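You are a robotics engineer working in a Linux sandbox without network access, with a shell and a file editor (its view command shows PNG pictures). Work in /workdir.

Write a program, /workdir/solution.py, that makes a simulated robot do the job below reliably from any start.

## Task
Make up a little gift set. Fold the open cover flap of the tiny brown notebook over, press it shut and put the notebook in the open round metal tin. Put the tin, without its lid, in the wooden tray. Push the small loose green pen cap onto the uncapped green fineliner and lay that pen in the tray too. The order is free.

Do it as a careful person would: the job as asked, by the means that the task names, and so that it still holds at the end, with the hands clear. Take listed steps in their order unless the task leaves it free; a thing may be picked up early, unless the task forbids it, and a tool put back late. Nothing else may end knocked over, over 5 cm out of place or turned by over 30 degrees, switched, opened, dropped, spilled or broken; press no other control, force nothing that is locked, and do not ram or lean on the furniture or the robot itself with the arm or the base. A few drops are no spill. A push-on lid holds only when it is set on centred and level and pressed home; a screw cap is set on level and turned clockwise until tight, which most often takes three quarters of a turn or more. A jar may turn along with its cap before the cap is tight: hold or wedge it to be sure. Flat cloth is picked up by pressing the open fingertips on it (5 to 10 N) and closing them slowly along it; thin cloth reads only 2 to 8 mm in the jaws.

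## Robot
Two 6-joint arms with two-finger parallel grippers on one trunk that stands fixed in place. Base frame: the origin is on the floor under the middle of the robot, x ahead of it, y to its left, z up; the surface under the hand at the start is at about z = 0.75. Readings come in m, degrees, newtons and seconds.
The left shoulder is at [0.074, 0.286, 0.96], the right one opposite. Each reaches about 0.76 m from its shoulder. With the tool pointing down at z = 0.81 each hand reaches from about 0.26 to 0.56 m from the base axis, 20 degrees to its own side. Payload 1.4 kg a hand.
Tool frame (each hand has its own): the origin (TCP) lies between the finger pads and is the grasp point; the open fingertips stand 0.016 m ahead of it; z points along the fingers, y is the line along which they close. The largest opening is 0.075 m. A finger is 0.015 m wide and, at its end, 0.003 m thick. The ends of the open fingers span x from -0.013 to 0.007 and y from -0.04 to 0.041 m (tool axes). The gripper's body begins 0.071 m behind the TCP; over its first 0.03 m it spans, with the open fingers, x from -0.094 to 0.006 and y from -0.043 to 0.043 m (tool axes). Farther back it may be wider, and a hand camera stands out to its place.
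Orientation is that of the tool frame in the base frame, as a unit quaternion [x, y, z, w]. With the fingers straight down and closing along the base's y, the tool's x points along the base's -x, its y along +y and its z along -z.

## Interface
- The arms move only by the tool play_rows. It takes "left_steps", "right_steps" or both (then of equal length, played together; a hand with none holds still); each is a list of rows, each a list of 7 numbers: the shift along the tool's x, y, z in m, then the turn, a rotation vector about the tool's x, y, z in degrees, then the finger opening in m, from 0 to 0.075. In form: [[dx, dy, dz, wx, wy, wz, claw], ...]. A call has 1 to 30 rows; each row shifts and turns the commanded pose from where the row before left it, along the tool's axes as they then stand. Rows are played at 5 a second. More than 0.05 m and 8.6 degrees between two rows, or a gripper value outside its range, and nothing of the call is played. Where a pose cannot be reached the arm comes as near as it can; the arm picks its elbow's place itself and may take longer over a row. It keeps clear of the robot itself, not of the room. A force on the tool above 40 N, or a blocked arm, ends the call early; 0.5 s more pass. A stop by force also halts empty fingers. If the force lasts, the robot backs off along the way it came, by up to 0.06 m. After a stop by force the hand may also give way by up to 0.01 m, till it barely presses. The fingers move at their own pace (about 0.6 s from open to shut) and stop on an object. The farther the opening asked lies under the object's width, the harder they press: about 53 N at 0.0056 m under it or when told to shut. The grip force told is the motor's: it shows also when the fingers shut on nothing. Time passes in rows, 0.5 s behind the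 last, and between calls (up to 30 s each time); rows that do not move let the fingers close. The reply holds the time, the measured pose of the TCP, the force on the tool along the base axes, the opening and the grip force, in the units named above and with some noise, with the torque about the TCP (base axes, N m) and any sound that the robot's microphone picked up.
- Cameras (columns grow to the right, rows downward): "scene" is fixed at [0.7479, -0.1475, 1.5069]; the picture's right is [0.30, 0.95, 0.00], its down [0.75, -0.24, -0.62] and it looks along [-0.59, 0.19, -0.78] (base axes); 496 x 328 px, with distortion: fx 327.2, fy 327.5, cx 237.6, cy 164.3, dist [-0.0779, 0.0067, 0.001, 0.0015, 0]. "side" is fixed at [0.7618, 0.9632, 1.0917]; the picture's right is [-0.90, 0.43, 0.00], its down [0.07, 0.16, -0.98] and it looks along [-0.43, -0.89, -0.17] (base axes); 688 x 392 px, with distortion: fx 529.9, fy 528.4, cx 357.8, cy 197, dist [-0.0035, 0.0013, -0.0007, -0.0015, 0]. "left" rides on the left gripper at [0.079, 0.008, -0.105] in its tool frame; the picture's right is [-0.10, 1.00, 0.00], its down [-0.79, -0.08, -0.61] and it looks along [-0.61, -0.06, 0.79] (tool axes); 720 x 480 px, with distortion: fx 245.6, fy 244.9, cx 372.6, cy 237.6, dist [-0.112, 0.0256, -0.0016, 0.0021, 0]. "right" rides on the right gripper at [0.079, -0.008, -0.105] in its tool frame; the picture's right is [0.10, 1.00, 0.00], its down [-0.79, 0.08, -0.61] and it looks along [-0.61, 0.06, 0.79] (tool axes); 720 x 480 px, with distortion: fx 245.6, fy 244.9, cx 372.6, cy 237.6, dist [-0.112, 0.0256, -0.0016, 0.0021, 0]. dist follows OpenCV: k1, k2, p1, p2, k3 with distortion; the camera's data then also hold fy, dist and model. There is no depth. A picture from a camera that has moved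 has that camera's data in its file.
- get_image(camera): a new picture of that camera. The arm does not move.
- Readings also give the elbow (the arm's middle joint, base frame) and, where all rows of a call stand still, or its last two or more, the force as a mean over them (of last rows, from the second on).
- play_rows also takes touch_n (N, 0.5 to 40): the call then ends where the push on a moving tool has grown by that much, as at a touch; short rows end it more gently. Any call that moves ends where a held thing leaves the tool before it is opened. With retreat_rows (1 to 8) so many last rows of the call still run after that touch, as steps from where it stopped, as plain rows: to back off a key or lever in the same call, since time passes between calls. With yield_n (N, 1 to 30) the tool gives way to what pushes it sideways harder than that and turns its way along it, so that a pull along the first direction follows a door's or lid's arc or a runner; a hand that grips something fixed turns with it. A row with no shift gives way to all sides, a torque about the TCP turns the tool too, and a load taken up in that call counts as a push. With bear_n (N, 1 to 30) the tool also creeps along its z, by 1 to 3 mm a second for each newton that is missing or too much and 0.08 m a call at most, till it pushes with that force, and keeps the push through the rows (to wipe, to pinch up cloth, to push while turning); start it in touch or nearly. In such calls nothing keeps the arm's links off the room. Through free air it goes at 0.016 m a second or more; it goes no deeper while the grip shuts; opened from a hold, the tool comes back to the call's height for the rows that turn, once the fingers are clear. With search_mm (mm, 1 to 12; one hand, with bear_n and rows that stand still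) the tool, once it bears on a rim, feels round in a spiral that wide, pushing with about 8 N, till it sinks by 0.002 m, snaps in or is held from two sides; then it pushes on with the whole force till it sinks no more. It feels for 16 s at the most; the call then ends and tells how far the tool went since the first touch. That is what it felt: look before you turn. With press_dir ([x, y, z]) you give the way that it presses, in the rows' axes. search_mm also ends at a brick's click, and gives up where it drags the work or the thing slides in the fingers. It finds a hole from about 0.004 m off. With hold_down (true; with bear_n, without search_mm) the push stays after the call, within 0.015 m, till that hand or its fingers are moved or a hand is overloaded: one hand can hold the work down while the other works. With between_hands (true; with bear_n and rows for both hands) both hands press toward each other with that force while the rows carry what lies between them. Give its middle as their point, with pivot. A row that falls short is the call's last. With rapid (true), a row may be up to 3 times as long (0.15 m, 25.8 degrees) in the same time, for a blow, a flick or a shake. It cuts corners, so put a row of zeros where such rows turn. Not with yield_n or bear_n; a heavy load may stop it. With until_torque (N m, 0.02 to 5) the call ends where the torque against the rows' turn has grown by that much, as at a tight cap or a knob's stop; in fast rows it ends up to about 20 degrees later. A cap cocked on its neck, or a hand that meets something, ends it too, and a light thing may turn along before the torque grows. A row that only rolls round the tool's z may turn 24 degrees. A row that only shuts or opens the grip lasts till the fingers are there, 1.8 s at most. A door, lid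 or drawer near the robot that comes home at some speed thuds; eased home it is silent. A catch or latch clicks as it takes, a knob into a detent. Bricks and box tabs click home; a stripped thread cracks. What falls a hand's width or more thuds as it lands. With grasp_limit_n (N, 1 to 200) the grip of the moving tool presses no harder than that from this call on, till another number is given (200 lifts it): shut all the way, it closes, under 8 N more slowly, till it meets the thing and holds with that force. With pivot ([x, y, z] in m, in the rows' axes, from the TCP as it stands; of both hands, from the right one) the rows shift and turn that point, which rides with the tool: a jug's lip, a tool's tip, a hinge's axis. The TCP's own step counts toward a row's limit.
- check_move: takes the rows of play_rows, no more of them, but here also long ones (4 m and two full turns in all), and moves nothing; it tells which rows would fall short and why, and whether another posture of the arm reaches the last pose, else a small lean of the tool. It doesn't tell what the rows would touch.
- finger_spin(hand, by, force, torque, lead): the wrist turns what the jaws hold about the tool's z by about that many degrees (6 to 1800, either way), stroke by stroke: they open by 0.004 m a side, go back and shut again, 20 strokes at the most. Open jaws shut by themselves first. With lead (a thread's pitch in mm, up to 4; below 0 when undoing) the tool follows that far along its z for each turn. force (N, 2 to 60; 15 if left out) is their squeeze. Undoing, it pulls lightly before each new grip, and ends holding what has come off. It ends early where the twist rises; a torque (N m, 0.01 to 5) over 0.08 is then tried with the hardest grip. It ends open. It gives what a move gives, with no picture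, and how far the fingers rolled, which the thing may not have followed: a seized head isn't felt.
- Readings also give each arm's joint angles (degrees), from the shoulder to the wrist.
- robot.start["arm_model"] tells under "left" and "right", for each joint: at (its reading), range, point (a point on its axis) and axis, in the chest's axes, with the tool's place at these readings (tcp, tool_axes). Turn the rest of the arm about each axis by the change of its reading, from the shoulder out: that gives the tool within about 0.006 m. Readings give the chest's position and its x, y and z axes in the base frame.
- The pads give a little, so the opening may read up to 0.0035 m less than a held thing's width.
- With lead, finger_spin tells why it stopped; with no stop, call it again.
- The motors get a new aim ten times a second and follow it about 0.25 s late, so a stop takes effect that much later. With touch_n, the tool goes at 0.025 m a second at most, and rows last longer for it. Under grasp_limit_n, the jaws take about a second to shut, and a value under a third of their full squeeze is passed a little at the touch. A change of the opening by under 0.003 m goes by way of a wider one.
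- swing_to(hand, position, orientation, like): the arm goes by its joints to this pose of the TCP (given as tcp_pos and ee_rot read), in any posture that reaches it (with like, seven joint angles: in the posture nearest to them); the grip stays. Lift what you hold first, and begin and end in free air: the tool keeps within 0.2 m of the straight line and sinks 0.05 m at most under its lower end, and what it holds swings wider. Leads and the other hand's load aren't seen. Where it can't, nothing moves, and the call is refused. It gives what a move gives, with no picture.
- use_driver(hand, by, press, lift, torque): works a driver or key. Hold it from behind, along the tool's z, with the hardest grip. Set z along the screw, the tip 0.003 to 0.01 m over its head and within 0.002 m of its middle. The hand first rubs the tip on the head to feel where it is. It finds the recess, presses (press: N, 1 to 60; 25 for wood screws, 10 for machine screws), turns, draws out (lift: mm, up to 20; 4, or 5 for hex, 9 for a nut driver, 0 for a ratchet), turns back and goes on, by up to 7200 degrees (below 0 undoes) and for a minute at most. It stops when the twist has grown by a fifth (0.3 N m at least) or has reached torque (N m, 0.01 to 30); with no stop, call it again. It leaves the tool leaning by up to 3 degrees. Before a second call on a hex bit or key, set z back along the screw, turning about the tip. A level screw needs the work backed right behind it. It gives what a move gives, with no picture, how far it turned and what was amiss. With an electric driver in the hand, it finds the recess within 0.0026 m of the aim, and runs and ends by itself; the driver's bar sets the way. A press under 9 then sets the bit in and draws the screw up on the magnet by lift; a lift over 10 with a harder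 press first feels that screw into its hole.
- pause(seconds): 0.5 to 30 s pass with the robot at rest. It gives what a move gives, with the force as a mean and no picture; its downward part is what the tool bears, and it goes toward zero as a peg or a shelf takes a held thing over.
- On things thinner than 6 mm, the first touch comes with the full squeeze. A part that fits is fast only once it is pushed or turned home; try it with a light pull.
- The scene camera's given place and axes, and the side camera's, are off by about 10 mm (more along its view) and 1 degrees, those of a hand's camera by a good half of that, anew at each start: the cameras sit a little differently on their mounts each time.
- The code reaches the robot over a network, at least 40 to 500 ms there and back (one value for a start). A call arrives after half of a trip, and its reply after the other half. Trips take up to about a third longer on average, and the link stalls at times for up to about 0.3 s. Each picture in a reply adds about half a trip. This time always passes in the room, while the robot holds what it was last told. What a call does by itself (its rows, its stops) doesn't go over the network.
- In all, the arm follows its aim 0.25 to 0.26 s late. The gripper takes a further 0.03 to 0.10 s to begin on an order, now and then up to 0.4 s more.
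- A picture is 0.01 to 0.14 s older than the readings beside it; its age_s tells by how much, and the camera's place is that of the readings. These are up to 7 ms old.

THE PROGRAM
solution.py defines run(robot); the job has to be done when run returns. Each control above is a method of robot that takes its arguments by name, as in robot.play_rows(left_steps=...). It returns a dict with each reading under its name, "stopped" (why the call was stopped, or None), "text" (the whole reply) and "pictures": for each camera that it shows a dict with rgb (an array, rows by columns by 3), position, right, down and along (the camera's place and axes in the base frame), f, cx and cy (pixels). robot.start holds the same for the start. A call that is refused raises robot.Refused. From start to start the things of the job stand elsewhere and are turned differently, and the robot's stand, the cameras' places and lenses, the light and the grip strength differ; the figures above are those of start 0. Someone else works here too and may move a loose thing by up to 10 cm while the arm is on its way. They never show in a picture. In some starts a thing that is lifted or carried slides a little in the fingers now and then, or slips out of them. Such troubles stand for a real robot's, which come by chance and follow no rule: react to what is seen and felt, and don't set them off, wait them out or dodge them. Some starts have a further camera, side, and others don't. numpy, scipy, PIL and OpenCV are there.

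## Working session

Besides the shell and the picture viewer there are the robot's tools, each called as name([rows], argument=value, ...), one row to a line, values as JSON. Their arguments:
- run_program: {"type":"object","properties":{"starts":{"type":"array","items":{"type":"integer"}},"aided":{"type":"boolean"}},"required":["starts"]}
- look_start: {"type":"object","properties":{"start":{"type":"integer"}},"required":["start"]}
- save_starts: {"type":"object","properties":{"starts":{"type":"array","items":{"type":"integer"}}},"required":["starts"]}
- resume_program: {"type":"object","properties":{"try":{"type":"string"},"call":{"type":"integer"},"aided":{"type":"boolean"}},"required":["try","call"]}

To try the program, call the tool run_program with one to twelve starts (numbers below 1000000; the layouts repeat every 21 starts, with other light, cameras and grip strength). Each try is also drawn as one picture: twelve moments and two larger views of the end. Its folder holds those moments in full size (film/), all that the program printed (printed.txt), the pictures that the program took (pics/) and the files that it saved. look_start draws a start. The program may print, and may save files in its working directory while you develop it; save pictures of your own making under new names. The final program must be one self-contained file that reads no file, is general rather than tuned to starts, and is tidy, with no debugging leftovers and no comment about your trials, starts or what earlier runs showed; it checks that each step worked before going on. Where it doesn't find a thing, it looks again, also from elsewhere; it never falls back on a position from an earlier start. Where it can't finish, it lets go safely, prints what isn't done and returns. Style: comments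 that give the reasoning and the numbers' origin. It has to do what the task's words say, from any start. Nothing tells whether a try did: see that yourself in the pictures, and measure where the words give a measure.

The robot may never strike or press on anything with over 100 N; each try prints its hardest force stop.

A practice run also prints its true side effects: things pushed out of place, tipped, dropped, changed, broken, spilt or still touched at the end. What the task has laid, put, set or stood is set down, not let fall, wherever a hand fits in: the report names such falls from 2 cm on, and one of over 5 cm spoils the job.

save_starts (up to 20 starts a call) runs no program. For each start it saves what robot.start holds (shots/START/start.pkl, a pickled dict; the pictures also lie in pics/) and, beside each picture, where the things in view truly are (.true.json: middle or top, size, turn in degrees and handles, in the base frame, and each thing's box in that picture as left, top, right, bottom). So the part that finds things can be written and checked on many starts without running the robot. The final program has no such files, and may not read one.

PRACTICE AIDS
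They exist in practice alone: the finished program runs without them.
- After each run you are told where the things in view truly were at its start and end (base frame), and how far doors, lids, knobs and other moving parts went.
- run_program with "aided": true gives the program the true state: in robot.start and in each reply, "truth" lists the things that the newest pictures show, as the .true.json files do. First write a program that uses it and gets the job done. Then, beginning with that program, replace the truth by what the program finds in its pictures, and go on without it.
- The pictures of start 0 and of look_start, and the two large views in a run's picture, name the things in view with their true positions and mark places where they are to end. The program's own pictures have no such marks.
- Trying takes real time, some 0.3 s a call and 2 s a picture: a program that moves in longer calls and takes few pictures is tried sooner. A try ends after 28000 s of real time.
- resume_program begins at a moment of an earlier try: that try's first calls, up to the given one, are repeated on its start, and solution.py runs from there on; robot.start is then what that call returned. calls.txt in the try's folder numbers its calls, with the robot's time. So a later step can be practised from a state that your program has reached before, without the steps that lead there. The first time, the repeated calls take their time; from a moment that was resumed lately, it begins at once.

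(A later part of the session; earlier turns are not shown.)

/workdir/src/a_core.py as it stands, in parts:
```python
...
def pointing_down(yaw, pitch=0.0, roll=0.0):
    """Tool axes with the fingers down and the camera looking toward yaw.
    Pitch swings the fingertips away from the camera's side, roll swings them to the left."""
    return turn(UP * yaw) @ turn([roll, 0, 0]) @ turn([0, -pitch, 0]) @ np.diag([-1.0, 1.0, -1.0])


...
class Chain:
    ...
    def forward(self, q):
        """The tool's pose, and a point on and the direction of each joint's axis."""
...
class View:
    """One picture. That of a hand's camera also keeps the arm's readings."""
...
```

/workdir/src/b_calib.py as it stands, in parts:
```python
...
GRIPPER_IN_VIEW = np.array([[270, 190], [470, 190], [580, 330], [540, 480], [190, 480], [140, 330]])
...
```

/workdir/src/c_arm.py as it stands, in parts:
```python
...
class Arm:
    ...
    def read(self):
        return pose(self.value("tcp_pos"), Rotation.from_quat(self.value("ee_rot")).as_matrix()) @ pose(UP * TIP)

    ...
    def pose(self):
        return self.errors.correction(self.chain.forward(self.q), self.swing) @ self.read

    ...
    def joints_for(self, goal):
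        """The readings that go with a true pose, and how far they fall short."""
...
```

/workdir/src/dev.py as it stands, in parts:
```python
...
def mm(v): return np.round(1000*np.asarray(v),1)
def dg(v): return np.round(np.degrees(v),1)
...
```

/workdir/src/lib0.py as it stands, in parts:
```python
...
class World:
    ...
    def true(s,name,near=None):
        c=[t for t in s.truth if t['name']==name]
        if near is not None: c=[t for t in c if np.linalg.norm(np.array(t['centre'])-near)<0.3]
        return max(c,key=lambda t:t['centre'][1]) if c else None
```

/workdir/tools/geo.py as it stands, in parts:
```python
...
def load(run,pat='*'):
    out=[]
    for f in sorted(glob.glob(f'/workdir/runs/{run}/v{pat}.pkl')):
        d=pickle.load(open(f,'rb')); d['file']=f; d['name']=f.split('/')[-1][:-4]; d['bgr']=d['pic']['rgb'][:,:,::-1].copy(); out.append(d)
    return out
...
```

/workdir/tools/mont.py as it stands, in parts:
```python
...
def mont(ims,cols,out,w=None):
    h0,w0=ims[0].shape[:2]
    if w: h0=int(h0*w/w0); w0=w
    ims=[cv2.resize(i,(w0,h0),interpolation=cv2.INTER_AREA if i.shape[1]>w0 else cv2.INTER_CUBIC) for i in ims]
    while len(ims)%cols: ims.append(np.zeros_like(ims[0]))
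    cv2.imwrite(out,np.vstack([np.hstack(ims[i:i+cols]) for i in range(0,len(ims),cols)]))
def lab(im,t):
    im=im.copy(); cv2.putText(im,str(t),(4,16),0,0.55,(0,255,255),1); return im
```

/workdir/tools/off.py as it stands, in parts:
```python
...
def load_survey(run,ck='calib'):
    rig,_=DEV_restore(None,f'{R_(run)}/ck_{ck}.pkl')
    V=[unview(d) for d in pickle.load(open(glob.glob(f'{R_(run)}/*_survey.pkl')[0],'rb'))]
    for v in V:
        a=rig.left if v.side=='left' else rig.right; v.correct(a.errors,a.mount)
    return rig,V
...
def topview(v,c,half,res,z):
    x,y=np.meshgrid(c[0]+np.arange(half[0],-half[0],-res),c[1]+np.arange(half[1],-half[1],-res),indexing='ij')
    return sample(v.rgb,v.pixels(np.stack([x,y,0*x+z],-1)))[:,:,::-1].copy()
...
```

```bash
cd /workdir && cat src/c_arm.py src/dev.py
```

```text
# ---------------------------------------------------------------- moving

# How far a command has to lead each joint before it overcomes its friction and moves.
FRICTION = np.radians([0.22, 0.7, 0.35, 0.2, 0.3, 0.25])


class Arm:
    """One arm. Goals are true poses of the point between the fingertips."""

    def __init__(self, rig, side):
        self.rig, self.side = rig, side
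        self.sign = 1 if side == "left" else -1
        self.chain = Chain(rig.reading["arm_model"][side], np.array(rig.reading["chest position"]))
        self.errors, self.mount = Errors(), None
        self.command = self.read
        self.opening = OPEN
        self.swing, self.last_angle = 0.0, self.q[0]

    def value(self, name):
        return np.array(self.rig.reading[f"{self.side}_{name}"])

    @property
    def q(self):
        return np.radians(self.value("joint angles"))[JOINTS]

    @property
    def read(self):
        return pose(self.value("tcp_pos"), Rotation.from_quat(self.value("ee_rot")).as_matrix()) @ pose(UP * TIP)

    @property
    def pose(self):
        return self.errors.correction(self.chain.forward(self.q), self.swing) @ self.read

    @property
    def width(self):
        return float(self.value("gripper_width"))

    @property
    def force(self):
        return self.value("mean force" if f"{self.side}_mean force" in self.rig.reading else "force")

    def note_swing(self):
        """Follow which side of its play the first joint leans on."""
        self.swing = np.clip(self.swing + (self.q[0] - self.last_angle) / 0.002, -1, 1)
        self.last_angle = self.q[0]

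    def bearing(self, point):
        return heading(np.asarray(point)[:2] - self.chain.points[0, :2])

    def joints_for(self, goal):
        """The readings that go with a true pose, and how far they fall short."""
        # Start from the elbow-up posture that faces the goal.
        bearing = self.bearing(goal[:3, 3])
        roll = (heading(-goal[:3, 0]) - bearing + np.pi) % (2 * np.pi) - np.pi
        q = np.array([-self.sign * bearing, 0.7, 1.6, 0.8, np.pi / 2, self.sign * roll])
        q = np.clip(q, *self.chain.limits.T)
        for _ in range(3):
            q, short = self.chain.solve(inverse(self.errors.correction(self.chain.forward(q), 0)) @ goal, q)
        return q, short

    def rows_through(self, commands):
        """Rows that take the command through these poses; they are steps of the TCP in its own axes."""
        rows = []
        for command in commands:
            step = pose(UP * TIP) @ inverse(self.command) @ command @ pose(-UP * TIP)
            rows.append(np.r_[step[:3, 3], np.degrees(rotvec(step[:3, :3])), self.opening].tolist())
            self.command = command
        return rows

    def path(self, goal, speed):
        """Commands that take the tool along a straight line, each joint led by its friction. The
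        tool turns as its joints would turn it, so the wrist never goes round the end of its range."""
        q_start, q_end = self.chain.solve(self.read, self.q)[0], self.joints_for(goal)[0]
        start, end = self.read[:3, 3], self.chain.forward(q_end)[0][:3, 3]
        sweep = np.abs(q_end - q_start)
        sweep = sweep[0] + abs(np.sum((q_end - q_start)[1:4])) + sweep[4] + sweep[5]
        count = int(max(np.linalg.norm(end - start) / (0.2 * speed), sweep / np.radians(7))) + 1    # a row: 0.2 s, 8.6 degrees
        commands, q, lead = [], q_start, 0.0
        for share in np.arange(1, count + 1) / count:
            between = (1 - share) * q_start + share * q_end
            T = pose((1 - share) * start + share * end, self.chain.forward(between)[0][:3, :3])
            q, before = self.chain.solve(T, between)[0], q
            lead = np.clip(lead + 3 * (q - before), -FRICTION, FRICTION)
            commands.append(self.chain.forward(q + lead)[0])
        return commands

    def play(self, commands, rest=0, **options):
        rows = self.rows_through(list(commands))
        rows += [[0.0] * 6 + [self.opening]] * rest
        return self.rig.play({self: rows}, **options)

    def move(self, goal, speed=0.18, rest=0, **options):
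        return self.play(self.path(goal, speed), rest, **options)

    def nudged(self, goal, free=True):
        """The command moved by what the tool lacks to a goal close by. A joint that has to move
        also gets most of its friction's lead at once, or it would stick for several steps."""
        T, points, axes = self.chain.forward(self.q)
        J = np.vstack([np.cross(axes, T[:3, 3] - points).T, axes.T])
        to_joints = np.linalg.solve(J.T @ J + 1e-4 * np.eye(6), J.T)
        lack = difference(goal, self.pose)
        needed, lead = to_joints @ lack, to_joints @ difference(self.command, self.read)
        slack = np.maximum(0, 0.7 * FRICTION - lead * np.sign(needed))
        step = 0.8 * lack + free * J @ (slack * np.clip(needed / np.radians(0.3), -1, 1))
        return pose(self.command[:3, 3] + step[:3], turn(step[3:]) @ self.command[:3, :3])

    def reach(self, goal, tolerance=0.0015, speed=0.1):
        """Move, then work off what friction and load have left. Tells whether the tool got there."""
        if np.abs(difference(goal, self.pose) / np.repeat([0.008, 0.05], 3)).max() > 1:
            self.move(goal, speed)
        for _ in range(8):
            if np.linalg.norm(goal[:3, 3] - self.pose[:3, 3]) < tolerance:
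                return True
            self.play([self.nudged(goal)])
            DEV_arm(self, "nudge", goal)
        return False

    def lower(self, goal, below=0.005, stalls=2):
        """Come straight down toward a goal in small steps till something bears the tool; returns
        how far over the goal that was. The force reading is too rough for this, but a step that
        gains nothing is plain. The arm is soft: each such step presses about 1 N harder."""
        stalled = 0
        for _ in range(40):
            height = self.pose[2, 3]
            if stalled >= stalls + 3 * (height > goal[2, 3] + 0.006) or height < goal[2, 3] - below:
                break
            step = 0.003 if stalled else np.clip((height - goal[2, 3]) / 3, 0.003, 0.008)
            self.play([self.nudged(at_height(goal, height - step), not stalled)])
            DEV_arm(self, "lower", goal)
            stalled = stalled + 1 if self.pose[2, 3] > height - 0.0005 else 0
        return self.pose[2, 3] - goal[2, 3]

    def grip(self, opening, force=200):
        self.opening = opening
        self.play([], rest=5, grasp_limit_n=force)

    def look(self):
        view = View(self.rig.robot.get_image(camera=self.side)["pictures"][self.side], self)
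        DEV_view(view)
        return view


class Rig:
    """The robot, its newest readings and its two arms."""

    def __init__(self, robot):
        self.robot, self.reading = robot, robot.start
        self.left, self.right = Arm(self, "left"), Arm(self, "right")
        self.arms = [self.left, self.right]

    def play(self, rows, **options):
        """Play rows for one arm or both; returns why they were stopped, or None."""
        count = max(map(len, rows.values()))
        padded = {arm: own + [[0.0] * 6 + [arm.opening]] * (count - len(own)) for arm, own in rows.items()}
        for first in range(0, count, 30):
            steps = {f"{arm.side}_steps": own[first:first + 30] for arm, own in padded.items()}
            self.reading = self.robot.play_rows(**steps, **options)
            for arm in self.arms:
                arm.note_swing()
            if self.reading["stopped"]:
                for arm in rows:
                    arm.command = arm.read
                return self.reading["stopped"]
        return None


# Poses from which the left hand surveys the desk; the right hand's are their mirror images.
# They spread over the working space and turn each wrist joint both ways, so that the errors can be
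# told apart. x, y, height over the desk (m); yaw, pitch, roll (degrees).
SURVEY = [(0.36, 0.26, 0.20, 10, 0, 0), (0.48, 0.24, 0.13, -35, 15, -18), (0.44, 0.18, 0.19, -85, 0, 12),
          (0.34, 0.12, 0.10, -70, 18, 20), (0.33, 0.06, 0.17, -25, -8, -5), (0.44, 0.10, 0.09, 25, 5, -20),
          (0.52, 0.06, 0.16, 0, 22, 0), (0.46, -0.02, 0.09, -45, 0, 0), (0.36, -0.06, 0.14, -100, 15, 0),
          (0.40, -0.04, 0.19, 15, 8, -22)]


def parking_pose(arm):
    return pose([0.30, 0.40 * arm.sign, TABLE + 0.20], pointing_down(0.0))


def survey(rig):
    rig.play({arm: arm.rows_through(arm.path(parking_pose(arm), 0.18)) for arm in rig.arms})
    views = []
    for arm in rig.arms:
        for x, y, height, *angles in SURVEY:
            yaw, pitch, roll = np.radians(angles)
            arm.move(pose([x, y * arm.sign, TABLE + height], pointing_down(yaw * arm.sign, pitch, roll * arm.sign)), rest=1)
            views.append(arm.look())
        arm.move(parking_pose(arm))
    return views


import pickle, time, os, traceback
np.set_printoptions(precision=4, suppress=True, linewidth=200)
_LOG=[None]
def DEV(*a):
    if _LOG[0] is None: print(*a)
    else: print(*a,file=_LOG[0],flush=True)
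def mm(v): return np.round(1000*np.asarray(v),1)
def dg(v): return np.round(np.degrees(v),1)
_KNOWN=('_tcp_pos','_ee_rot','_force','mean force','_ft_torque','_gripper_width','_joint angles','_elbow','z of')
class DevRobot:
    def __init__(s,robot):
        s.robot=robot; s.start=robot.start; s.Refused=robot.Refused; s.n=0; s.truth=robot.start.get('truth'); s.t=0
        _LOG[0]=open('log.txt','w'); _DEVR[0]=s
    def __getattr__(s,f):
        def call(**kw):
            r=getattr(s.robot,f)(**kw); s.n+=1; s.t=r.get('t',s.t)
            ex={k:v for k,v in r.items() if not k.endswith(_KNOWN) and k not in('text','t','truth','taken','pictures','chest position','chest axes') and v is not None}
            if ex and not (f=='check_move' and 'short' not in r['text']): DEV('   call',s.n,f,'t',s.t,ex)
            s.truth=r.get('truth'); return r
        return call
_DEVR=[None]
def DEV_true(*names):
    s=_DEVR[0]
    if not s.truth: return
    out=[]
    for n in names:
        c=[t for t in s.truth if t['name']==n and (n!='pen cap' or abs(t['yaw']+123)>0.5 and t['size'][0]==0.011) and (n!='fineliner pen' or t['size'][2]==0.141)]
        t=max(c,key=lambda t:t['centre'][1]) if c else None
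        DEV('   TRUE',n,t and {k:v for k,v in t.items() if k in('centre','yaw','tilt','now','foot_top_z')}); out.append(t)
    return out
def DEV_calib(arms,x,angles,pixels,tips):
    DEV('calib n',len(angles),'good',(np.abs(angles)<0.003).sum(),'med mrad',np.median(np.abs(angles)*1000).round(2),'tip px',pixels.round(1),'marks',len(tips)//3,np.percentile(np.linalg.norm(tips.reshape(-1,3),axis=1)*1000,[50,90]).round(1),mm(x[40:]))
    for a in arms:
        e=a.errors; DEV('  dq',dg(e.offsets),'base',mm(e.base),'cam',mm(e.mount_shift),dg(rotvec(e.mount_turn)),'sag',e.sag.round(2),'play',np.degrees(e.play).round(2))
def DEV_save(name,obj):
    pickle.dump(obj,open(f'{_DEVR[0].n:03d}_{name}.pkl','wb'))
def _plain(o):
    return {k:v for k,v in o.__dict__.items() if k not in ('rig','values','colours','edges')}
def DEV_view(view,tag=''):
    if _DEVR[0] is not None: DEV_save(f'view_{view.side}_{tag}',_plain(view))
def unview(d):
    v=View.__new__(View); v.__dict__.update(d); v.values=v.colours=v.edges=None; return v
def DEV_state(rig,name,extra=None):
    DEV('CHECKPOINT',name,'call',_DEVR[0].n,'t',_DEVR[0].t)
    pickle.dump(dict(n=_DEVR[0].n,extra=extra,reading={k:v for k,v in rig.reading.items() if k!='pictures'},arms=[{k:(_plain(v) if k in('chain','errors') else v) for k,v in _plain(a).items()} for a in rig.arms]),open(f'ck_{name}.pkl','wb'))
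def DEV_restore(robot,path):
    d=pickle.load(open(path,'rb')); rig=Rig.__new__(Rig); rig.robot=robot; rig.reading=d['reading']; rig.arms=[]
    for s in d['arms']:
        a=Arm.__new__(Arm); a.__dict__.update(s); a.rig=rig
        a.chain=Chain.__new__(Chain); a.chain.__dict__.update(s['chain']); a.errors=Errors(); a.errors.__dict__.update(s['errors']); rig.arms.append(a)
    rig.left,rig.right=rig.arms
    if robot is not None: robot.n=d['n']
    return rig,d['extra']
def DEV_arm(a,tag='',goal=None):
    T=a.pose
    DEV(f'[{_DEVR[0].n} {_DEVR[0].t}]',tag,a.side,'p',mm(T[:3,3]),*(() if goal is None else ('err',mm(T[:3,3]-goal[:3,3]),dg(rotvec(T[:3,:3]@goal[:3,:3].T)))),'lag',mm(a.read[:3,3]-a.command[:3,3]),'F',a.force.round(1),'w',mm(a.width),a.value('gripper_force'))

def overlay(v,lumps,outs=(),size=400,frame=np.eye(4),text='',pad=12,centre=None,half=None,gain=1.3):
    P=[v.pixels(apply(frame,l)) for l in lumps]; A=np.vstack(P+[o.pixels for o in outs]).clip([-20,-20],[740,500])
    c=(A.min(0)+A.max(0))/2 if centre is None else np.array(centre); h=half or np.ptp(A,axis=0).max()/2+pad; k=size/2/h
    M=np.array([[k,0,size/2-k*c[0]],[0,k,size/2-k*c[1]]])
    im=cv2.warpAffine(np.clip(v.rgb[:,:,::-1]*gain,0,255).astype(np.uint8),M,(size,size),flags=cv2.INTER_CUBIC)
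    f=lambda p:((p@M[:,:2].T+M[:,2])*16).clip(-1e6,1e6).astype(np.int32)
    for l in lumps:
        L=apply(inverse(v.camera)@frame,l); h=L[cv2.convexHull((L[:,:2]/np.maximum(L[:,2:],1e-3)).astype(np.float32),returnPoints=False)[:,0]]
        t=np.linspace(0,1,8)[:,None,None]; h=(h*(1-t)+np.roll(h,-1,0)*t).transpose(1,0,2).reshape(-1,3)
        cv2.polylines(im,[f(v.pixels_of_local(h))],True,(255,255,255),1,cv2.LINE_AA,4)
    for o in outs:
        for p,fr in zip(f(o.pixels),o.free): cv2.circle(im,tuple(map(int,p)),16,(0,0,255) if fr else (255,0,255),-1,cv2.LINE_AA,4)
    cv2.putText(im,str(text),(4,16),0,0.5,(0,255,255),1); return im

def DEV_fit(view,kind,T,angle,outline,score,in_sight):
    if _DEVR[0] is None or _LOG[0] is None: return
    n=_DEVR[0].n
    DEV(f'   fit[{n}]',view.side,kind.name,mm(T[:3,3]),'yaw',dg(heading(T[:3,0])),'tilt',dg(np.arcsin(T[2,:2])),'par',round(angle*(1000 if 'pen' in kind.name else 57.3),1),'sc',round(score,2),round(in_sight,2))
    os.makedirs('fits',exist_ok=True)
    cv2.imwrite(f'fits/{n:04d}_{view.side}_{kind.name.replace(" ","_")}.jpg',overlay(view,placed(kind.shape,T,angle),[outline] if outline else [],pad=25,text=f'{n} {view.side} {kind.name} {score:.2f}'))
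```

```bash
cd /workdir && cat src/e3.py src/e6.py src/e7.py src/e8.py; cat tools/b.sh tools/off.py tools/lg.sh tools/vw.py tools/fv.py tools/geo.py tools/summ.py
```

```text
def run(robot):
    robot=DevRobot(robot); rig=Rig(robot)
    views=survey(rig)
    DEV_save('survey',[_plain(v) for v in views])
    DEV_view(View(robot.get_image(camera='scene')['pictures']['scene']),'scene')
    DEV_save('truth',robot.truth)
    t=time.time(); calibrate(rig.arms,views); DEV('time',time.time()-t)
    DEV_state(rig,'calib')
def run(robot):
    robot=DevRobot(robot); rig,P=DEV_restore(robot,'/workdir/runs/006_start7/ck_calib.pkl')
    a=rig.right; B=P['open notebook']; a.opening=0.0
    at=lambda y,z,roll: B@pose([0.003,y,z],pointing_down(0,0,np.radians(roll)))
    a.move(at(-0.06,0.07,35)); s=sightings(a.look(),OPEN_BOOK)[0]; B=at_height(s.pose,TABLE); DEV(mm(B[:3,3]),dg(s.angle),s.score)
    a.reach(at(-0.058,0.02,35))
    def see():
        v=a.look(); DEV_true('tiny notebook cover','tiny notebook'); DEV([(mm(s.pose[:3,3]),dg(s.angle),round(s.score,2)) for s in sightings(v,OPEN_BOOK)+sightings(v,SHUT_BOOK)])
    for y,z,r in ((-0.04,0.02,35),(-0.03,0.022,35),(-0.02,0.024,35),(-0.01,0.024,30),(0.0,0.02,20),(0.006,0.015,0)):
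        a.move(at(y,z,r),0.03); DEV_arm(a,'fold',at(y,z,r)); see()
    a.lower(at(0.006,0.007,0),stalls=2); see()
    a.move(at(0.006,0.05,0),0.05); see(); robot.pause(seconds=5); see()
    a.reach(at(0.006,0.02,0)); a.lower(at(0.006,0.007,0),stalls=8); see()
    a.move(at(0.006,0.05,0),0.05); see(); robot.pause(seconds=5); see()
    DEV_state(rig,'fold',P)
def crossing(sightings,point):
    A,b=np.zeros((3,3)),np.zeros(3)
    for s in sightings:
        o=s.view.camera[:3,3]; d=unit(apply(s.pose,point)-o); M=np.eye(3)-np.outer(d,d); A+=M; b+=M@o
    return np.linalg.solve(A,b)
def run(robot):
    robot=DevRobot(robot); rig,P=DEV_restore(robot,'/workdir/runs/006_start7/ck_calib.pkl')
    H={}
    S=pose([0.37,0.0,TABLE+0.045],turn(UP*np.radians(180+40)))
    for a,kind,G,off,roll in ((rig.right,BARE_PEN,pose([-0.04,0,-PEN_RADIUS],pointing_down(np.pi)),-0.0,1),(rig.left,LOOSE_CAP,pose([0.017,0,-CAP_RADIUS],pointing_down(0)),0.04,-1)):
        T=P[kind.name]; a.opening=0.03
        def flat(T): return pose([*T[:2,3],TABLE+kind.rest],turn(UP*heading(T[:3,0])))
        for h in (0.05,0.018):
            g=flat(T)@G
            a.reach(shifted(g,UP*h),0.003,0.15); s=sightings(a.look(),kind,doubt=0.008)[0]; T=s.pose; DEV(kind.name,mm(T[:3,3]),s.score)
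        g=flat(T)@G; a.lower(g); a.grip(0,200); DEV_arm(a,'gripped'); H[a.side]=inverse(G)
        a.move(shifted(g,UP*0.04),0.05); DEV_arm(a,'lifted',shifted(g,UP*0.04)); v=a.look(); DEV_true('fineliner pen','pen cap')
        s=track(v,kind,a.pose@H[a.side],[.003,.003,.003,0,.1,.02]); DEV('H',mm((inverse(a.pose)@s.pose)[:3,3]))
        goal=S@pose([off,0,0],turn([np.radians(-30*roll),0,0]))@G
        if a is rig.right: a.move(shifted(goal,[0.03,-0.06,0]),0.1); goalr=goal
        else: a.move(shifted(goal,[-0.03,0.04,0]),0.1); rig.right.reach(goalr,.003); a.reach(goal,.003)
    L,R=rig.left,rig.right
    def measure():
        V=[a.look() for a in rig.arms]; DEV_true('fineliner pen','pen cap')
        for a,kind,xs in ((R,BARE_PEN,(-0.03,0.02)),(L,LOOSE_CAP,(0.0,0.025))):
            T=a.pose@H[a.side]
            seen=[track(v,kind,T,[.004,.004,.004,0.3*(a is L),.05,.05]) for v in V]
            p,q=[crossing(seen,[x,0,0]) for x in xs]; d=unit(q-p)
            N=pose(p-d*xs[0],turn(np.cross(T[:3,0],d))@T[:3,:3]); H[a.side]=inverse(a.pose)@N; DEV('H',kind.name,mm(H[a.side][:3,3]),dg(H[a.side][1:3,0]))
        rel('measured')
    def rel(tag):
        M=inverse(R.pose@H['right'])@L.pose@H['left']; DEV(robot.n,tag,mm(M[:3,3]),dg(M[1:3,0]),'FL',(L.force@S[:3,:3]).round(1),'FR',(R.force@S[:3,:3]).round(1),'lead',mm((L.command-L.read)[:3,3]@S[:3,:3]),'pen',mm(apply(inverse(S)@R.pose@H['right'],[0,0,0]))); return M
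    def goal_at(gap):
        Pn=R.pose@H['right']; C=S@pose([0,0,0],turn([np.radians(30),0,0]))
        return pose(apply(Pn,[gap,0,0]),turn(np.cross(C[:3,0],Pn[:3,0]))@C[:3,:3])@inverse(H['left'])
    for i in range(2):
        measure(); L.reach(goal_at(0.034),0.001)
    measure()
    DEV_state(rig,'station',(P,H))
    for i in range(30):
        M=rel('push')
        L.play([L.nudged(goal_at(M[0,3]-0.003),M[0,3]>0.015)])
        if i%4==3: R.look(); DEV_true('fineliner pen','pen cap')
        if (L.force@S[:3,0])>22: break
    rel('end')
    for a in rig.arms: a.look()
    DEV_state(rig,'pushed',(P,H))
def run(robot):
    robot=DevRobot(robot); rig,(P,H)=DEV_restore(robot,'/workdir/runs/013_start7/ck_pushed.pkl')
    S=pose([0.37,0.0,TABLE+0.045],turn(UP*np.radians(180+40)))
    L,R=rig.left,rig.right
    def rel(tag):
        M=inverse(R.pose@H['right'])@L.pose@H['left']; DEV(robot.n,tag,mm(M[:3,3]),dg(M[1:3,0]),'FL',(L.force@S[:3,:3]).round(1),'FR',(R.force@S[:3,:3]).round(1),'lead',mm((L.command-L.read)[:3,3]@S[:3,:3]),mm((R.command-R.read)[:3,3]@S[:3,:3]),'pen',mm(apply(inverse(S)@R.pose@H['right'],[0,0,0]))); return M
    def step(d):
        gap=rel('step')[0,3]+d
        gR=S@pose([-gap/2,0,0],turn([np.radians(-30),0,0]))@inverse(H['right']); gL=S@pose([gap/2,0,0],turn([np.radians(30),0,0]))@inverse(H['left'])
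        rig.play({a:a.rows_through([a.nudged(g,False)]) for a,g in ((L,gL),(R,gR))})
    def see():
        v=R.look(); p,c=DEV_true('fineliner pen','pen cap'); DEV('DIST',mm(np.linalg.norm(np.subtract(p['centre'],c['centre']))))
        track(v,CAPPED_PEN,R.pose@H['right']@pose(R=turn([np.radians(75),0,0])),[.004,.004,.004,.3,.05,.05])
    see()
    for i in range(16):
        step(-0.008)
        if i%4==3: see()
    for i in range(30):
        step(0.008)
        if i%5==4: see()
    rel('end')
#!/bin/bash
cd /workdir; cat $(ls src/[a-y]_*.py | LC_ALL=C sort) src/dev.py src/$1.py > solution.py; python -c "import ast;ast.parse(open('solution.py').read())"
import sys,glob,os
sys.path.insert(0,'/workdir/tools')
from mont import *
for f in sorted(glob.glob('/workdir/src/[a-y]_*.py'))+['/workdir/src/dev.py']:
    exec(compile(open(f).read(),f,'exec'))
def R_(run): return glob.glob(f'/workdir/runs/{run}*')[0]
def load_survey(run,ck='calib'):
    rig,_=DEV_restore(None,f'{R_(run)}/ck_{ck}.pkl')
    V=[unview(d) for d in pickle.load(open(glob.glob(f'{R_(run)}/*_survey.pkl')[0],'rb'))]
    for v in V:
        a=rig.left if v.side=='left' else rig.right; v.correct(a.errors,a.mount)
    return rig,V
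def load_views(run,pat='*'):
    out=[]
    for f in sorted(glob.glob(f'{R_(run)}/{pat}.pkl')):
        if '_view_' in f:
            v=unview(pickle.load(open(f,'rb'))); v.name=os.path.basename(f)[:-4].replace('_view',''); out.append(v)
    return out
def topview(v,c,half,res,z):
    x,y=np.meshgrid(c[0]+np.arange(half[0],-half[0],-res),c[1]+np.arange(half[1],-half[1],-res),indexing='ij')
    return sample(v.rgb,v.pixels(np.stack([x,y,0*x+z],-1)))[:,:,::-1].copy()
def old(run,rig):
    out=[]
    for f in sorted(glob.glob(f'/workdir/runs/{run}/v*.pkl')):
        d=pickle.load(open(f,'rb'))
        if d['cam']=='scene': continue
        rig.reading=d['r']; a=getattr(rig,d['cam']); a.note_swing(); out.append(View(d['pic'],a))
    return out
def R_(run):
    return '/workdir/runs/'+run if os.path.isdir('/workdir/runs/'+run) else glob.glob(f'/workdir/runs/{run}*')[0]
#!/bin/bash
# lg.sh run [grep -v pattern]
d=$(ls -d /workdir/runs/$1* | tail -1)
grep -Ev "${2:-xxxxx}" $d/log.txt | sed -E 's/np.float64//g; s/array//g; s/ +/ /g; s/\[ /[/g; s/ \]/]/g' | cut -c1-${3:-200}
exec(open('/workdir/tools/off.py').read())
# vw.py run first last [x0 y0 x1 y1] 
run=sys.argv[1]; a,b=int(sys.argv[2]),int(sys.argv[3]); c=list(map(int,sys.argv[4:8])) or [0,0,720,480]
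V=[v for v in load_views(run) if a<=int(v.name.split('_')[0])<=b]; V.sort(key=lambda v:int(v.name.split('_')[0]))
if len(V)>24: V=[V[int(i)] for i in np.linspace(0,len(V)-1,24)]
cols=2 if len(V)<=4 else 3 if len(V)<=9 else 4; w=1500//cols
mont([lab(cv2.resize((255*(v.rgb[c[1]:c[3],c[0]:c[2],::-1]/255)**0.8).astype(np.uint8),(w,w*(c[3]-c[1])//(c[2]-c[0])),interpolation=cv2.INTER_CUBIC if w>c[2]-c[0] else cv2.INTER_AREA),v.name) for v in V],cols,'/workdir/v/a.png')
import sys,glob,os; sys.path.insert(0,'/workdir/tools')
from mont import *
# fv.py run first last [pattern]
d=sorted(glob.glob(f'/workdir/runs/{sys.argv[1]}*'))[0] if not os.path.isdir('/workdir/runs/'+sys.argv[1]) else '/workdir/runs/'+sys.argv[1]
F=[f for f in sorted(glob.glob(d+'/fits/*'+(sys.argv[4] if len(sys.argv)>4 else '')+'*')) if int(sys.argv[2])<=int(os.path.basename(f)[:4])<=int(sys.argv[3])]
if len(F)>20: F=[F[int(i)] for i in np.linspace(0,len(F)-1,20)]
c=min(len(F),4 if len(F)<=12 else 5)
mont([cv2.imread(f) for f in F],c,'/workdir/v/a.png',min(400,1500//c))
import sys,numpy as np,cv2,pickle,glob
sys.path.insert(0,'/workdir/tools'); sys.path.insert(0,'/workdir/src')
from lib0 import *
from mont import *
def load(run,pat='*'):
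    out=[]
    for f in sorted(glob.glob(f'/workdir/runs/{run}/v{pat}.pkl')):
        d=pickle.load(open(f,'rb')); d['file']=f; d['name']=f.split('/')[-1][:-4]; d['bgr']=d['pic']['rgb'][:,:,::-1].copy(); out.append(d)
    return out
def campose(p):
    return np.array(p['position']),Rot.from_matrix(np.array([p['right'],p['down'],p['along']]).T).as_matrix()
def projc(p,X):
    z=np.maximum(X[...,2],1e-3); x=X[...,0]/z; y=X[...,1]/z
    k1,k2,p1,p2,k3=p['dist']; r2=x*x+y*y; g=1+r2*(k1+r2*(k2+r2*k3))
    return np.stack([p['f']*(x*g+2*p1*x*y+p2*(r2+2*x*x))+p['cx'],p['fy']*(y*g+p1*(r2+2*y*y)+2*p2*x*y)+p['cy']],-1)
def proj(p,X,pose=None):
    c,R=pose or campose(p); return projc(p,(np.asarray(X)-c)@R)
def raysc(p,uv):
    K=np.array([[p['f'],0,p['cx']],[0,p['fy'],p['cy']],[0,0,1]])
    n=cv2.undistortPointsIter(np.asarray(uv,float).reshape(-1,1,2),K,np.array(p['dist'],float),None,None,(3,50,1e-6)).reshape(-1,2)
    d=np.c_[n,np.ones(len(n))]; return d/np.linalg.norm(d,axis=1)[:,None]
def top(p,img,x0=0.1,x1=0.9,y0=-0.6,y1=0.5,res=0.002,z=0.755,pose=None):
    X,Y=np.meshgrid(np.arange(x0,x1,res),np.arange(y0,y1,res),indexing='ij')
    uv=proj(p,np.stack([X,Y,0*X+z],-1),pose).clip(-10,5000).astype(np.float32)
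    return cv2.remap(img,uv[...,0],uv[...,1],cv2.INTER_LINEAR)
import pickle,json,glob,sys,numpy as np
for s in sys.argv[1:]:
    d=pickle.load(open(f'shots/{s}/start.pkl','rb'))
    th={}
    for f in glob.glob(f'shots/{s}/pics/*.true.json'):
        for t in json.load(open(f))['things']:
            th[(t['name'],tuple(t['centre']))]=t
    print('==',s,list(d['pictures']),d['left_tcp_pos'],d['right_tcp_pos'],d['chest position'], d['pictures']['scene']['position'], d['pictures']['scene']['f'],d['pictures']['scene']['rgb'].shape, d['pictures']['left']['f'],d['pictures']['left']['rgb'].shape)
    for (n,c),t in sorted(th.items()):
        if 'sketchbook leaf' in n or 'charm' in n: continue
        print('  ',n,c,{k:v for k,v in t.items() if k in('size','yaw','now','foot_top_z','axis')})
```

View /workdir/start0/pics/000_scene.png

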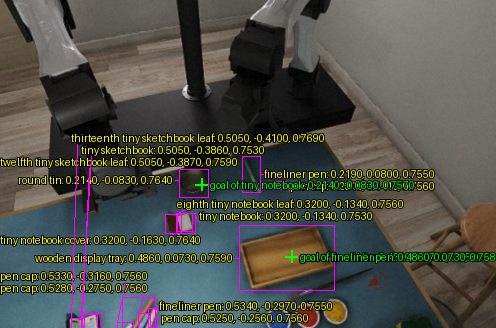

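```bash
cd /workdir && python tools/summ.py 7 | cut -c1-170; cat > tools/lay.py <<'E'
import pickle,json,glob,sys,numpy as np
def things(s):
    th={}
    for f in glob.glob(f'/workdir/shots/{s}/pics/*.true.json'):
        for t in json.load(open(f))['things']:
            th[(t['name'],tuple(t['centre']))]=t
    return list(th.values())
def layout(s):
    T=things(s)+(things(s+21) if s+21<=40 else [])
    def g(n,f=lambda t:True):
        c=[t for t in T if t['name']==n and f(t)]
        return max(c,key=lambda t:t['centre'][1]) if c else None
    return dict(book=g('tiny notebook'),tin=g('round tin'),tray=g('wooden display tray'),pen=g('fineliner pen',lambda t:t['size'][2]==0.141),cap=g('pen cap',lambda t:abs(t['yaw']+123)>0.5 and t['size'][0]==0.011))
if __name__=='__main__':
    for s in range(21):
        L=layout(s)
        print(s,*[f"{k} {t['centre'][0]:.3f},{t['centre'][1]:.3f}"+(f" y{t.get('yaw',0):.0f}" if k in('tray','book') else '') if t else k+' -' for k,t in L.items()])
E
python tools/lay.py
```

```text
== 7 ['scene', 'right', 'left', 'side'] [0.3124, 0.114, 0.9705] [0.3187, -0.0991, 0.9689] [-0.0, 0.0001, 0.96] [0.6941 0.4023 1.5137] 365.1 (328, 496, 3) 245.6 (480, 720,
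   art brush (0.68, 0.2, 0.755) {'size': [0.225, 0.009, 0.01], 'yaw': -90.0, 'foot_top_z': [0.75, 0.76]}
   eighth tiny notebook leaf (0.42, -0.084, 0.756) {'axis': [1.0, 0.0, 0.0], 'now': 0.0}
   fineliner pen (0.319, 0.13, 0.755) {'size': [0.009, 0.009, 0.141], 'yaw': -90.0, 'foot_top_z': [0.75, 0.759]}
   fineliner pen (0.634, -0.247, 0.755) {'size': [0.009, 0.009, 0.145], 'yaw': 45.0, 'foot_top_z': [0.75, 0.76]}
   pen cap (0.391, 0.191, 0.756) {'size': [0.011, 0.011, 0.037], 'yaw': -45.0, 'foot_top_z': [0.748, 0.764]}
   pen cap (0.625, -0.206, 0.756) {'size': [0.011, 0.011, 0.037], 'yaw': -123.0, 'foot_top_z': [0.75, 0.761]}
   pen cap (0.628, -0.225, 0.756) {'size': [0.01, 0.012, 0.037], 'yaw': -134.0, 'foot_top_z': [0.75, 0.762]}
   pen cap (0.633, -0.266, 0.756) {'size': [0.01, 0.012, 0.037], 'yaw': -150.0, 'foot_top_z': [0.75, 0.762]}
   round tin (0.549, -0.014, 0.764) {'size': [0.078, 0.078, 0.027], 'yaw': -150.0, 'foot_top_z': [0.75, 0.777]}
   tiny notebook (0.42, -0.084, 0.753) {'size': [0.038, 0.053, 0.005], 'yaw': -90.0, 'foot_top_z': [0.75, 0.755]}
   tiny notebook cover (0.42, -0.113, 0.764) {'axis': [1.0, 0.0, 0.0], 'now': 131.4}
   tiny sketchbook (0.605, -0.336, 0.753) {'size': [0.038, 0.053, 0.006], 'yaw': -89.0, 'foot_top_z': [0.75, 0.756]}
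   wooden display tray (0.561, 0.164, 0.759) {'size': [0.2, 0.11, 0.018], 'yaw': -85.0, 'foot_top_z': [0.75, 0.768]}
0 book 0.320,-0.134 y-90 tin 0.214,-0.083 tray 0.486,0.073 y86 pen 0.219,0.080 cap 0.291,0.141
1 book 0.370,-0.134 y-90 tin 0.293,-0.035 tray 0.534,0.061 y-87 pen 0.269,0.080 cap 0.341,0.141
2 book 0.370,-0.234 y-90 tin 0.334,-0.103 tray 0.504,-0.040 y-88 pen 0.269,-0.020 cap 0.341,0.041
3 book 0.370,-0.084 y-90 tin 0.263,0.035 tray 0.515,0.129 y91 pen 0.269,0.130 cap 0.341,0.191
4 book 0.370,-0.134 y-90 tin 0.253,-0.094 tray 0.521,0.119 y-86 pen 0.269,0.080 cap 0.341,0.141
5 book 0.420,-0.134 y-90 tin 0.387,-0.011 tray 0.559,-0.020 y80 pen 0.319,0.080 cap 0.391,0.141
6 book 0.470,-0.184 y-90 tin 0.357,-0.063 tray 0.517,-0.023 y-90 pen 0.369,0.030 cap 0.441,0.091
7 book 0.420,-0.084 y-90 tin 0.549,-0.014 tray 0.561,0.164 y-85 pen 0.319,0.130 cap 0.391,0.191
8 book 0.370,-0.034 y-90 tin 0.464,-0.005 tray 0.522,0.211 y81 pen 0.269,0.180 cap 0.341,0.241
9 book 0.420,-0.184 y-90 tin 0.323,-0.122 tray 0.511,0.078 y90 pen 0.319,0.030 cap 0.391,0.091
10 book 0.320,-0.184 y-90 tin 0.411,-0.172 tray 0.427,0.029 y-105 pen 0.219,0.030 cap 0.291,0.091
11 book 0.520,-0.134 y-90 tin 0.416,-0.046 tray 0.618,0.114 y-112 pen 0.419,0.080 cap 0.491,0.141
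12 book 0.370,-0.234 y-90 tin 0.261,-0.086 tray 0.540,-0.003 y-96 pen 0.269,-0.020 cap 0.341,0.041
13 book 0.320,-0.134 y-90 tin 0.266,-0.045 tray 0.492,0.070 y-91 pen 0.219,0.080 cap 0.291,0.141
14 book 0.370,-0.034 y-90 tin 0.315,0.091 tray 0.535,0.096 y-93 pen 0.269,0.180 cap 0.341,0.241
15 book 0.470,-0.134 y-90 tin 0.449,-0.015 tray 0.600,0.105 y-85 pen 0.369,0.080 cap 0.441,0.141
16 book 0.420,-0.134 y-90 tin 0.382,-0.037 tray 0.555,0.015 y-113 pen 0.319,0.080 cap 0.391,0.141
17 book 0.370,-0.134 y-90 tin 0.339,-0.042 tray 0.510,0.129 y87 pen 0.269,0.080 cap 0.341,0.141
18 book 0.420,-0.134 y-90 tin 0.362,-0.014 tray 0.581,0.020 y-89 pen 0.319,0.080 cap 0.391,0.141
19 book 0.420,-0.134 y-90 tin 0.361,-0.023 tray 0.563,0.083 y-99 pen 0.319,0.080 cap 0.391,0.141
20 book 0.420,-0.134 y-90 tin 0.458,-0.010 tray 0.539,0.137 y155 pen 0.319,0.080 cap 0.391,0.141
```

```bash
cd /workdir && cat > /tmp/t.py <<'E'
exec(open('/workdir/tools/off.py').read())
ims=[]
for r in ('006_start7','006_start1','006_start16'):
    rig,V=load_survey(r)
    st=np.array([topview(v,(0.47,0.0),(0.4,0.5),0.0015,0.75) for v in V]).astype(np.float32)
    ok=[]
    for v in V:
        m=cv2.fillPoly(np.full(v.rgb.shape,255,np.uint8),[GRIPPER_IN_VIEW],(0,0,0)); w=View.__new__(View); w.__dict__.update(v.__dict__); w.rgb=m
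        ok.append(topview(w,(0.47,0.0),(0.4,0.5),0.0015,0.75)>250)
    st[~np.array(ok)]=np.nan
    ims.append(lab(np.nan_to_num(np.nanmedian(st,0)).astype(np.uint8),r))
mont(ims,2,'/workdir/v/a.png')
E
python /tmp/t.py 2>&1 | tail -3; cat tools/mont.py
```

```text
/tmp/t.py:11: RuntimeWarning: All-NaN slice encountered
  ims.append(lab(np.nan_to_num(np.nanmedian(st,0)).astype(np.uint8),r))
import cv2,numpy as np,sys
def mont(ims,cols,out,w=None):
    h0,w0=ims[0].shape[:2]
    if w: h0=int(h0*w/w0); w0=w
    ims=[cv2.resize(i,(w0,h0),interpolation=cv2.INTER_AREA if i.shape[1]>w0 else cv2.INTER_CUBIC) for i in ims]
    while len(ims)%cols: ims.append(np.zeros_like(ims[0]))
    cv2.imwrite(out,np.vstack([np.hstack(ims[i:i+cols]) for i in range(0,len(ims),cols)]))
def lab(im,t):
    im=im.copy(); cv2.putText(im,str(t),(4,16),0,0.55,(0,255,255),1); return im
```

View /workdir/v/a.png

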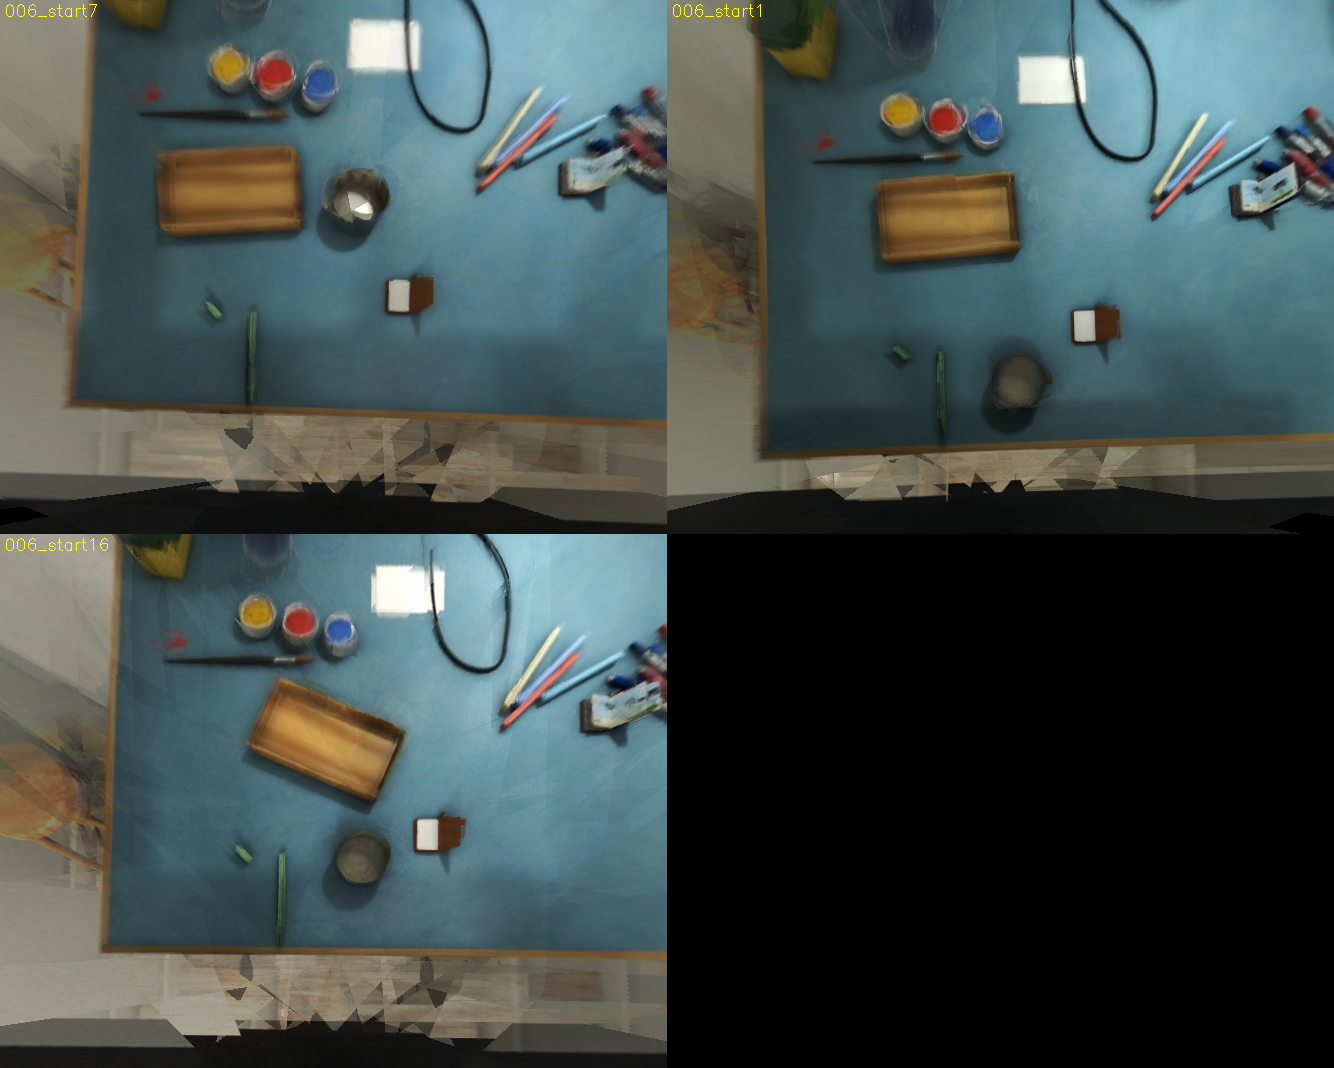

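```bash
cd /workdir && cat > /tmp/t.py <<'E'
exec(open('/workdir/tools/off.py').read())
rig,V=load_survey('006_start7')
for a in rig.arms:
    print(dg(a.chain.limits).tolist())
    for q in ([0,0,0,0,90,0],[0,0,90,90,90,0]):
        T,p,ax=a.chain.forward(np.radians(q)); print(q); print(np.c_[mm(p),ax.round(2)]); print(mm(T[:3,3]),T[:3,:3].round(2).tolist())
    break
t=time.time()
for i in range(20): a.joints_for(pose([.4,0,.76],pointing_down(-0.3,0.2)))
print((time.time()-t)/20)
t=time.time()
for i in range(20): a.joints_for(pose([.7,0,.76],pointing_down(-0.3,0.2)))
print((time.time()-t)/20)
E
python /tmp/t.py; grep -h "out of reach" runs/01*/log.txt | head -3 | cut -c1-400
```

```text
[[-148.0, 173.0], [-88.0, 118.0], [2.0, 175.0], [-88.0, 88.0], [2.0, 178.0], [-118.0, 118.0]]
[0, 0, 0, 0, 90, 0]
[[  60.   300.1  919.1    0.     0.    -1. ]
 [  79.9  300.1  960.    -0.     1.     0. ]
 [  80.   300.  1224.    -0.     1.     0. ]
 [  20.1  300.1 1469.1   -0.     1.     0. ]
 [ -19.4  300.1 1543.1   -1.    -0.     0. ]
 [  20.1  300.1 1578.4   -0.    -0.    -1. ]]
[  64.2  300.2 1725.3] [[1.0, 0.0, 0.0], [-0.0, 1.0, 0.0], [-0.0, -0.0, 1.0]]
[0, 0, 90, 90, 90, 0]
[[  60.   300.1  919.1    0.     0.    -1. ]
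 [  79.9  300.1  960.    -0.     1.     0. ]
 [  80.   300.  1224.    -0.     1.     0. ]
 [ 325.   300.1 1284.    -0.     1.     0. ]
 [ 364.5  300.1 1210.     1.     0.    -0. ]
 [ 325.   300.1 1174.7    0.    -0.     1. ]]
[ 280.9  300.2 1027.7] [[-1.0, -0.0, -0.0], [-0.0, 1.0, 0.0], [0.0, 0.0, -1.0]]
0.0022418022155761717
0.02350916862487793
   call 86 play_rows t 105.0 {'right hand out of reach, approached as far as the arm can': "row 1 (row 1: the arm can't take that pose from this posture; short by 0.024 m and 2.0 degrees)"}
   call 87 play_rows t 105.8 {'right hand out of reach, approached as far as the arm can': "row 1 (row 1: the arm can't take that pose from this posture; short by 0.025 m and 2.0 degrees)"}
   call 88 play_rows t 106.6 {'right hand out of reach, approached as far as the arm can': "row 1 (row 1: the arm can't take that pose from this posture; short by 0.024 m and 2.0 degrees)"}
```

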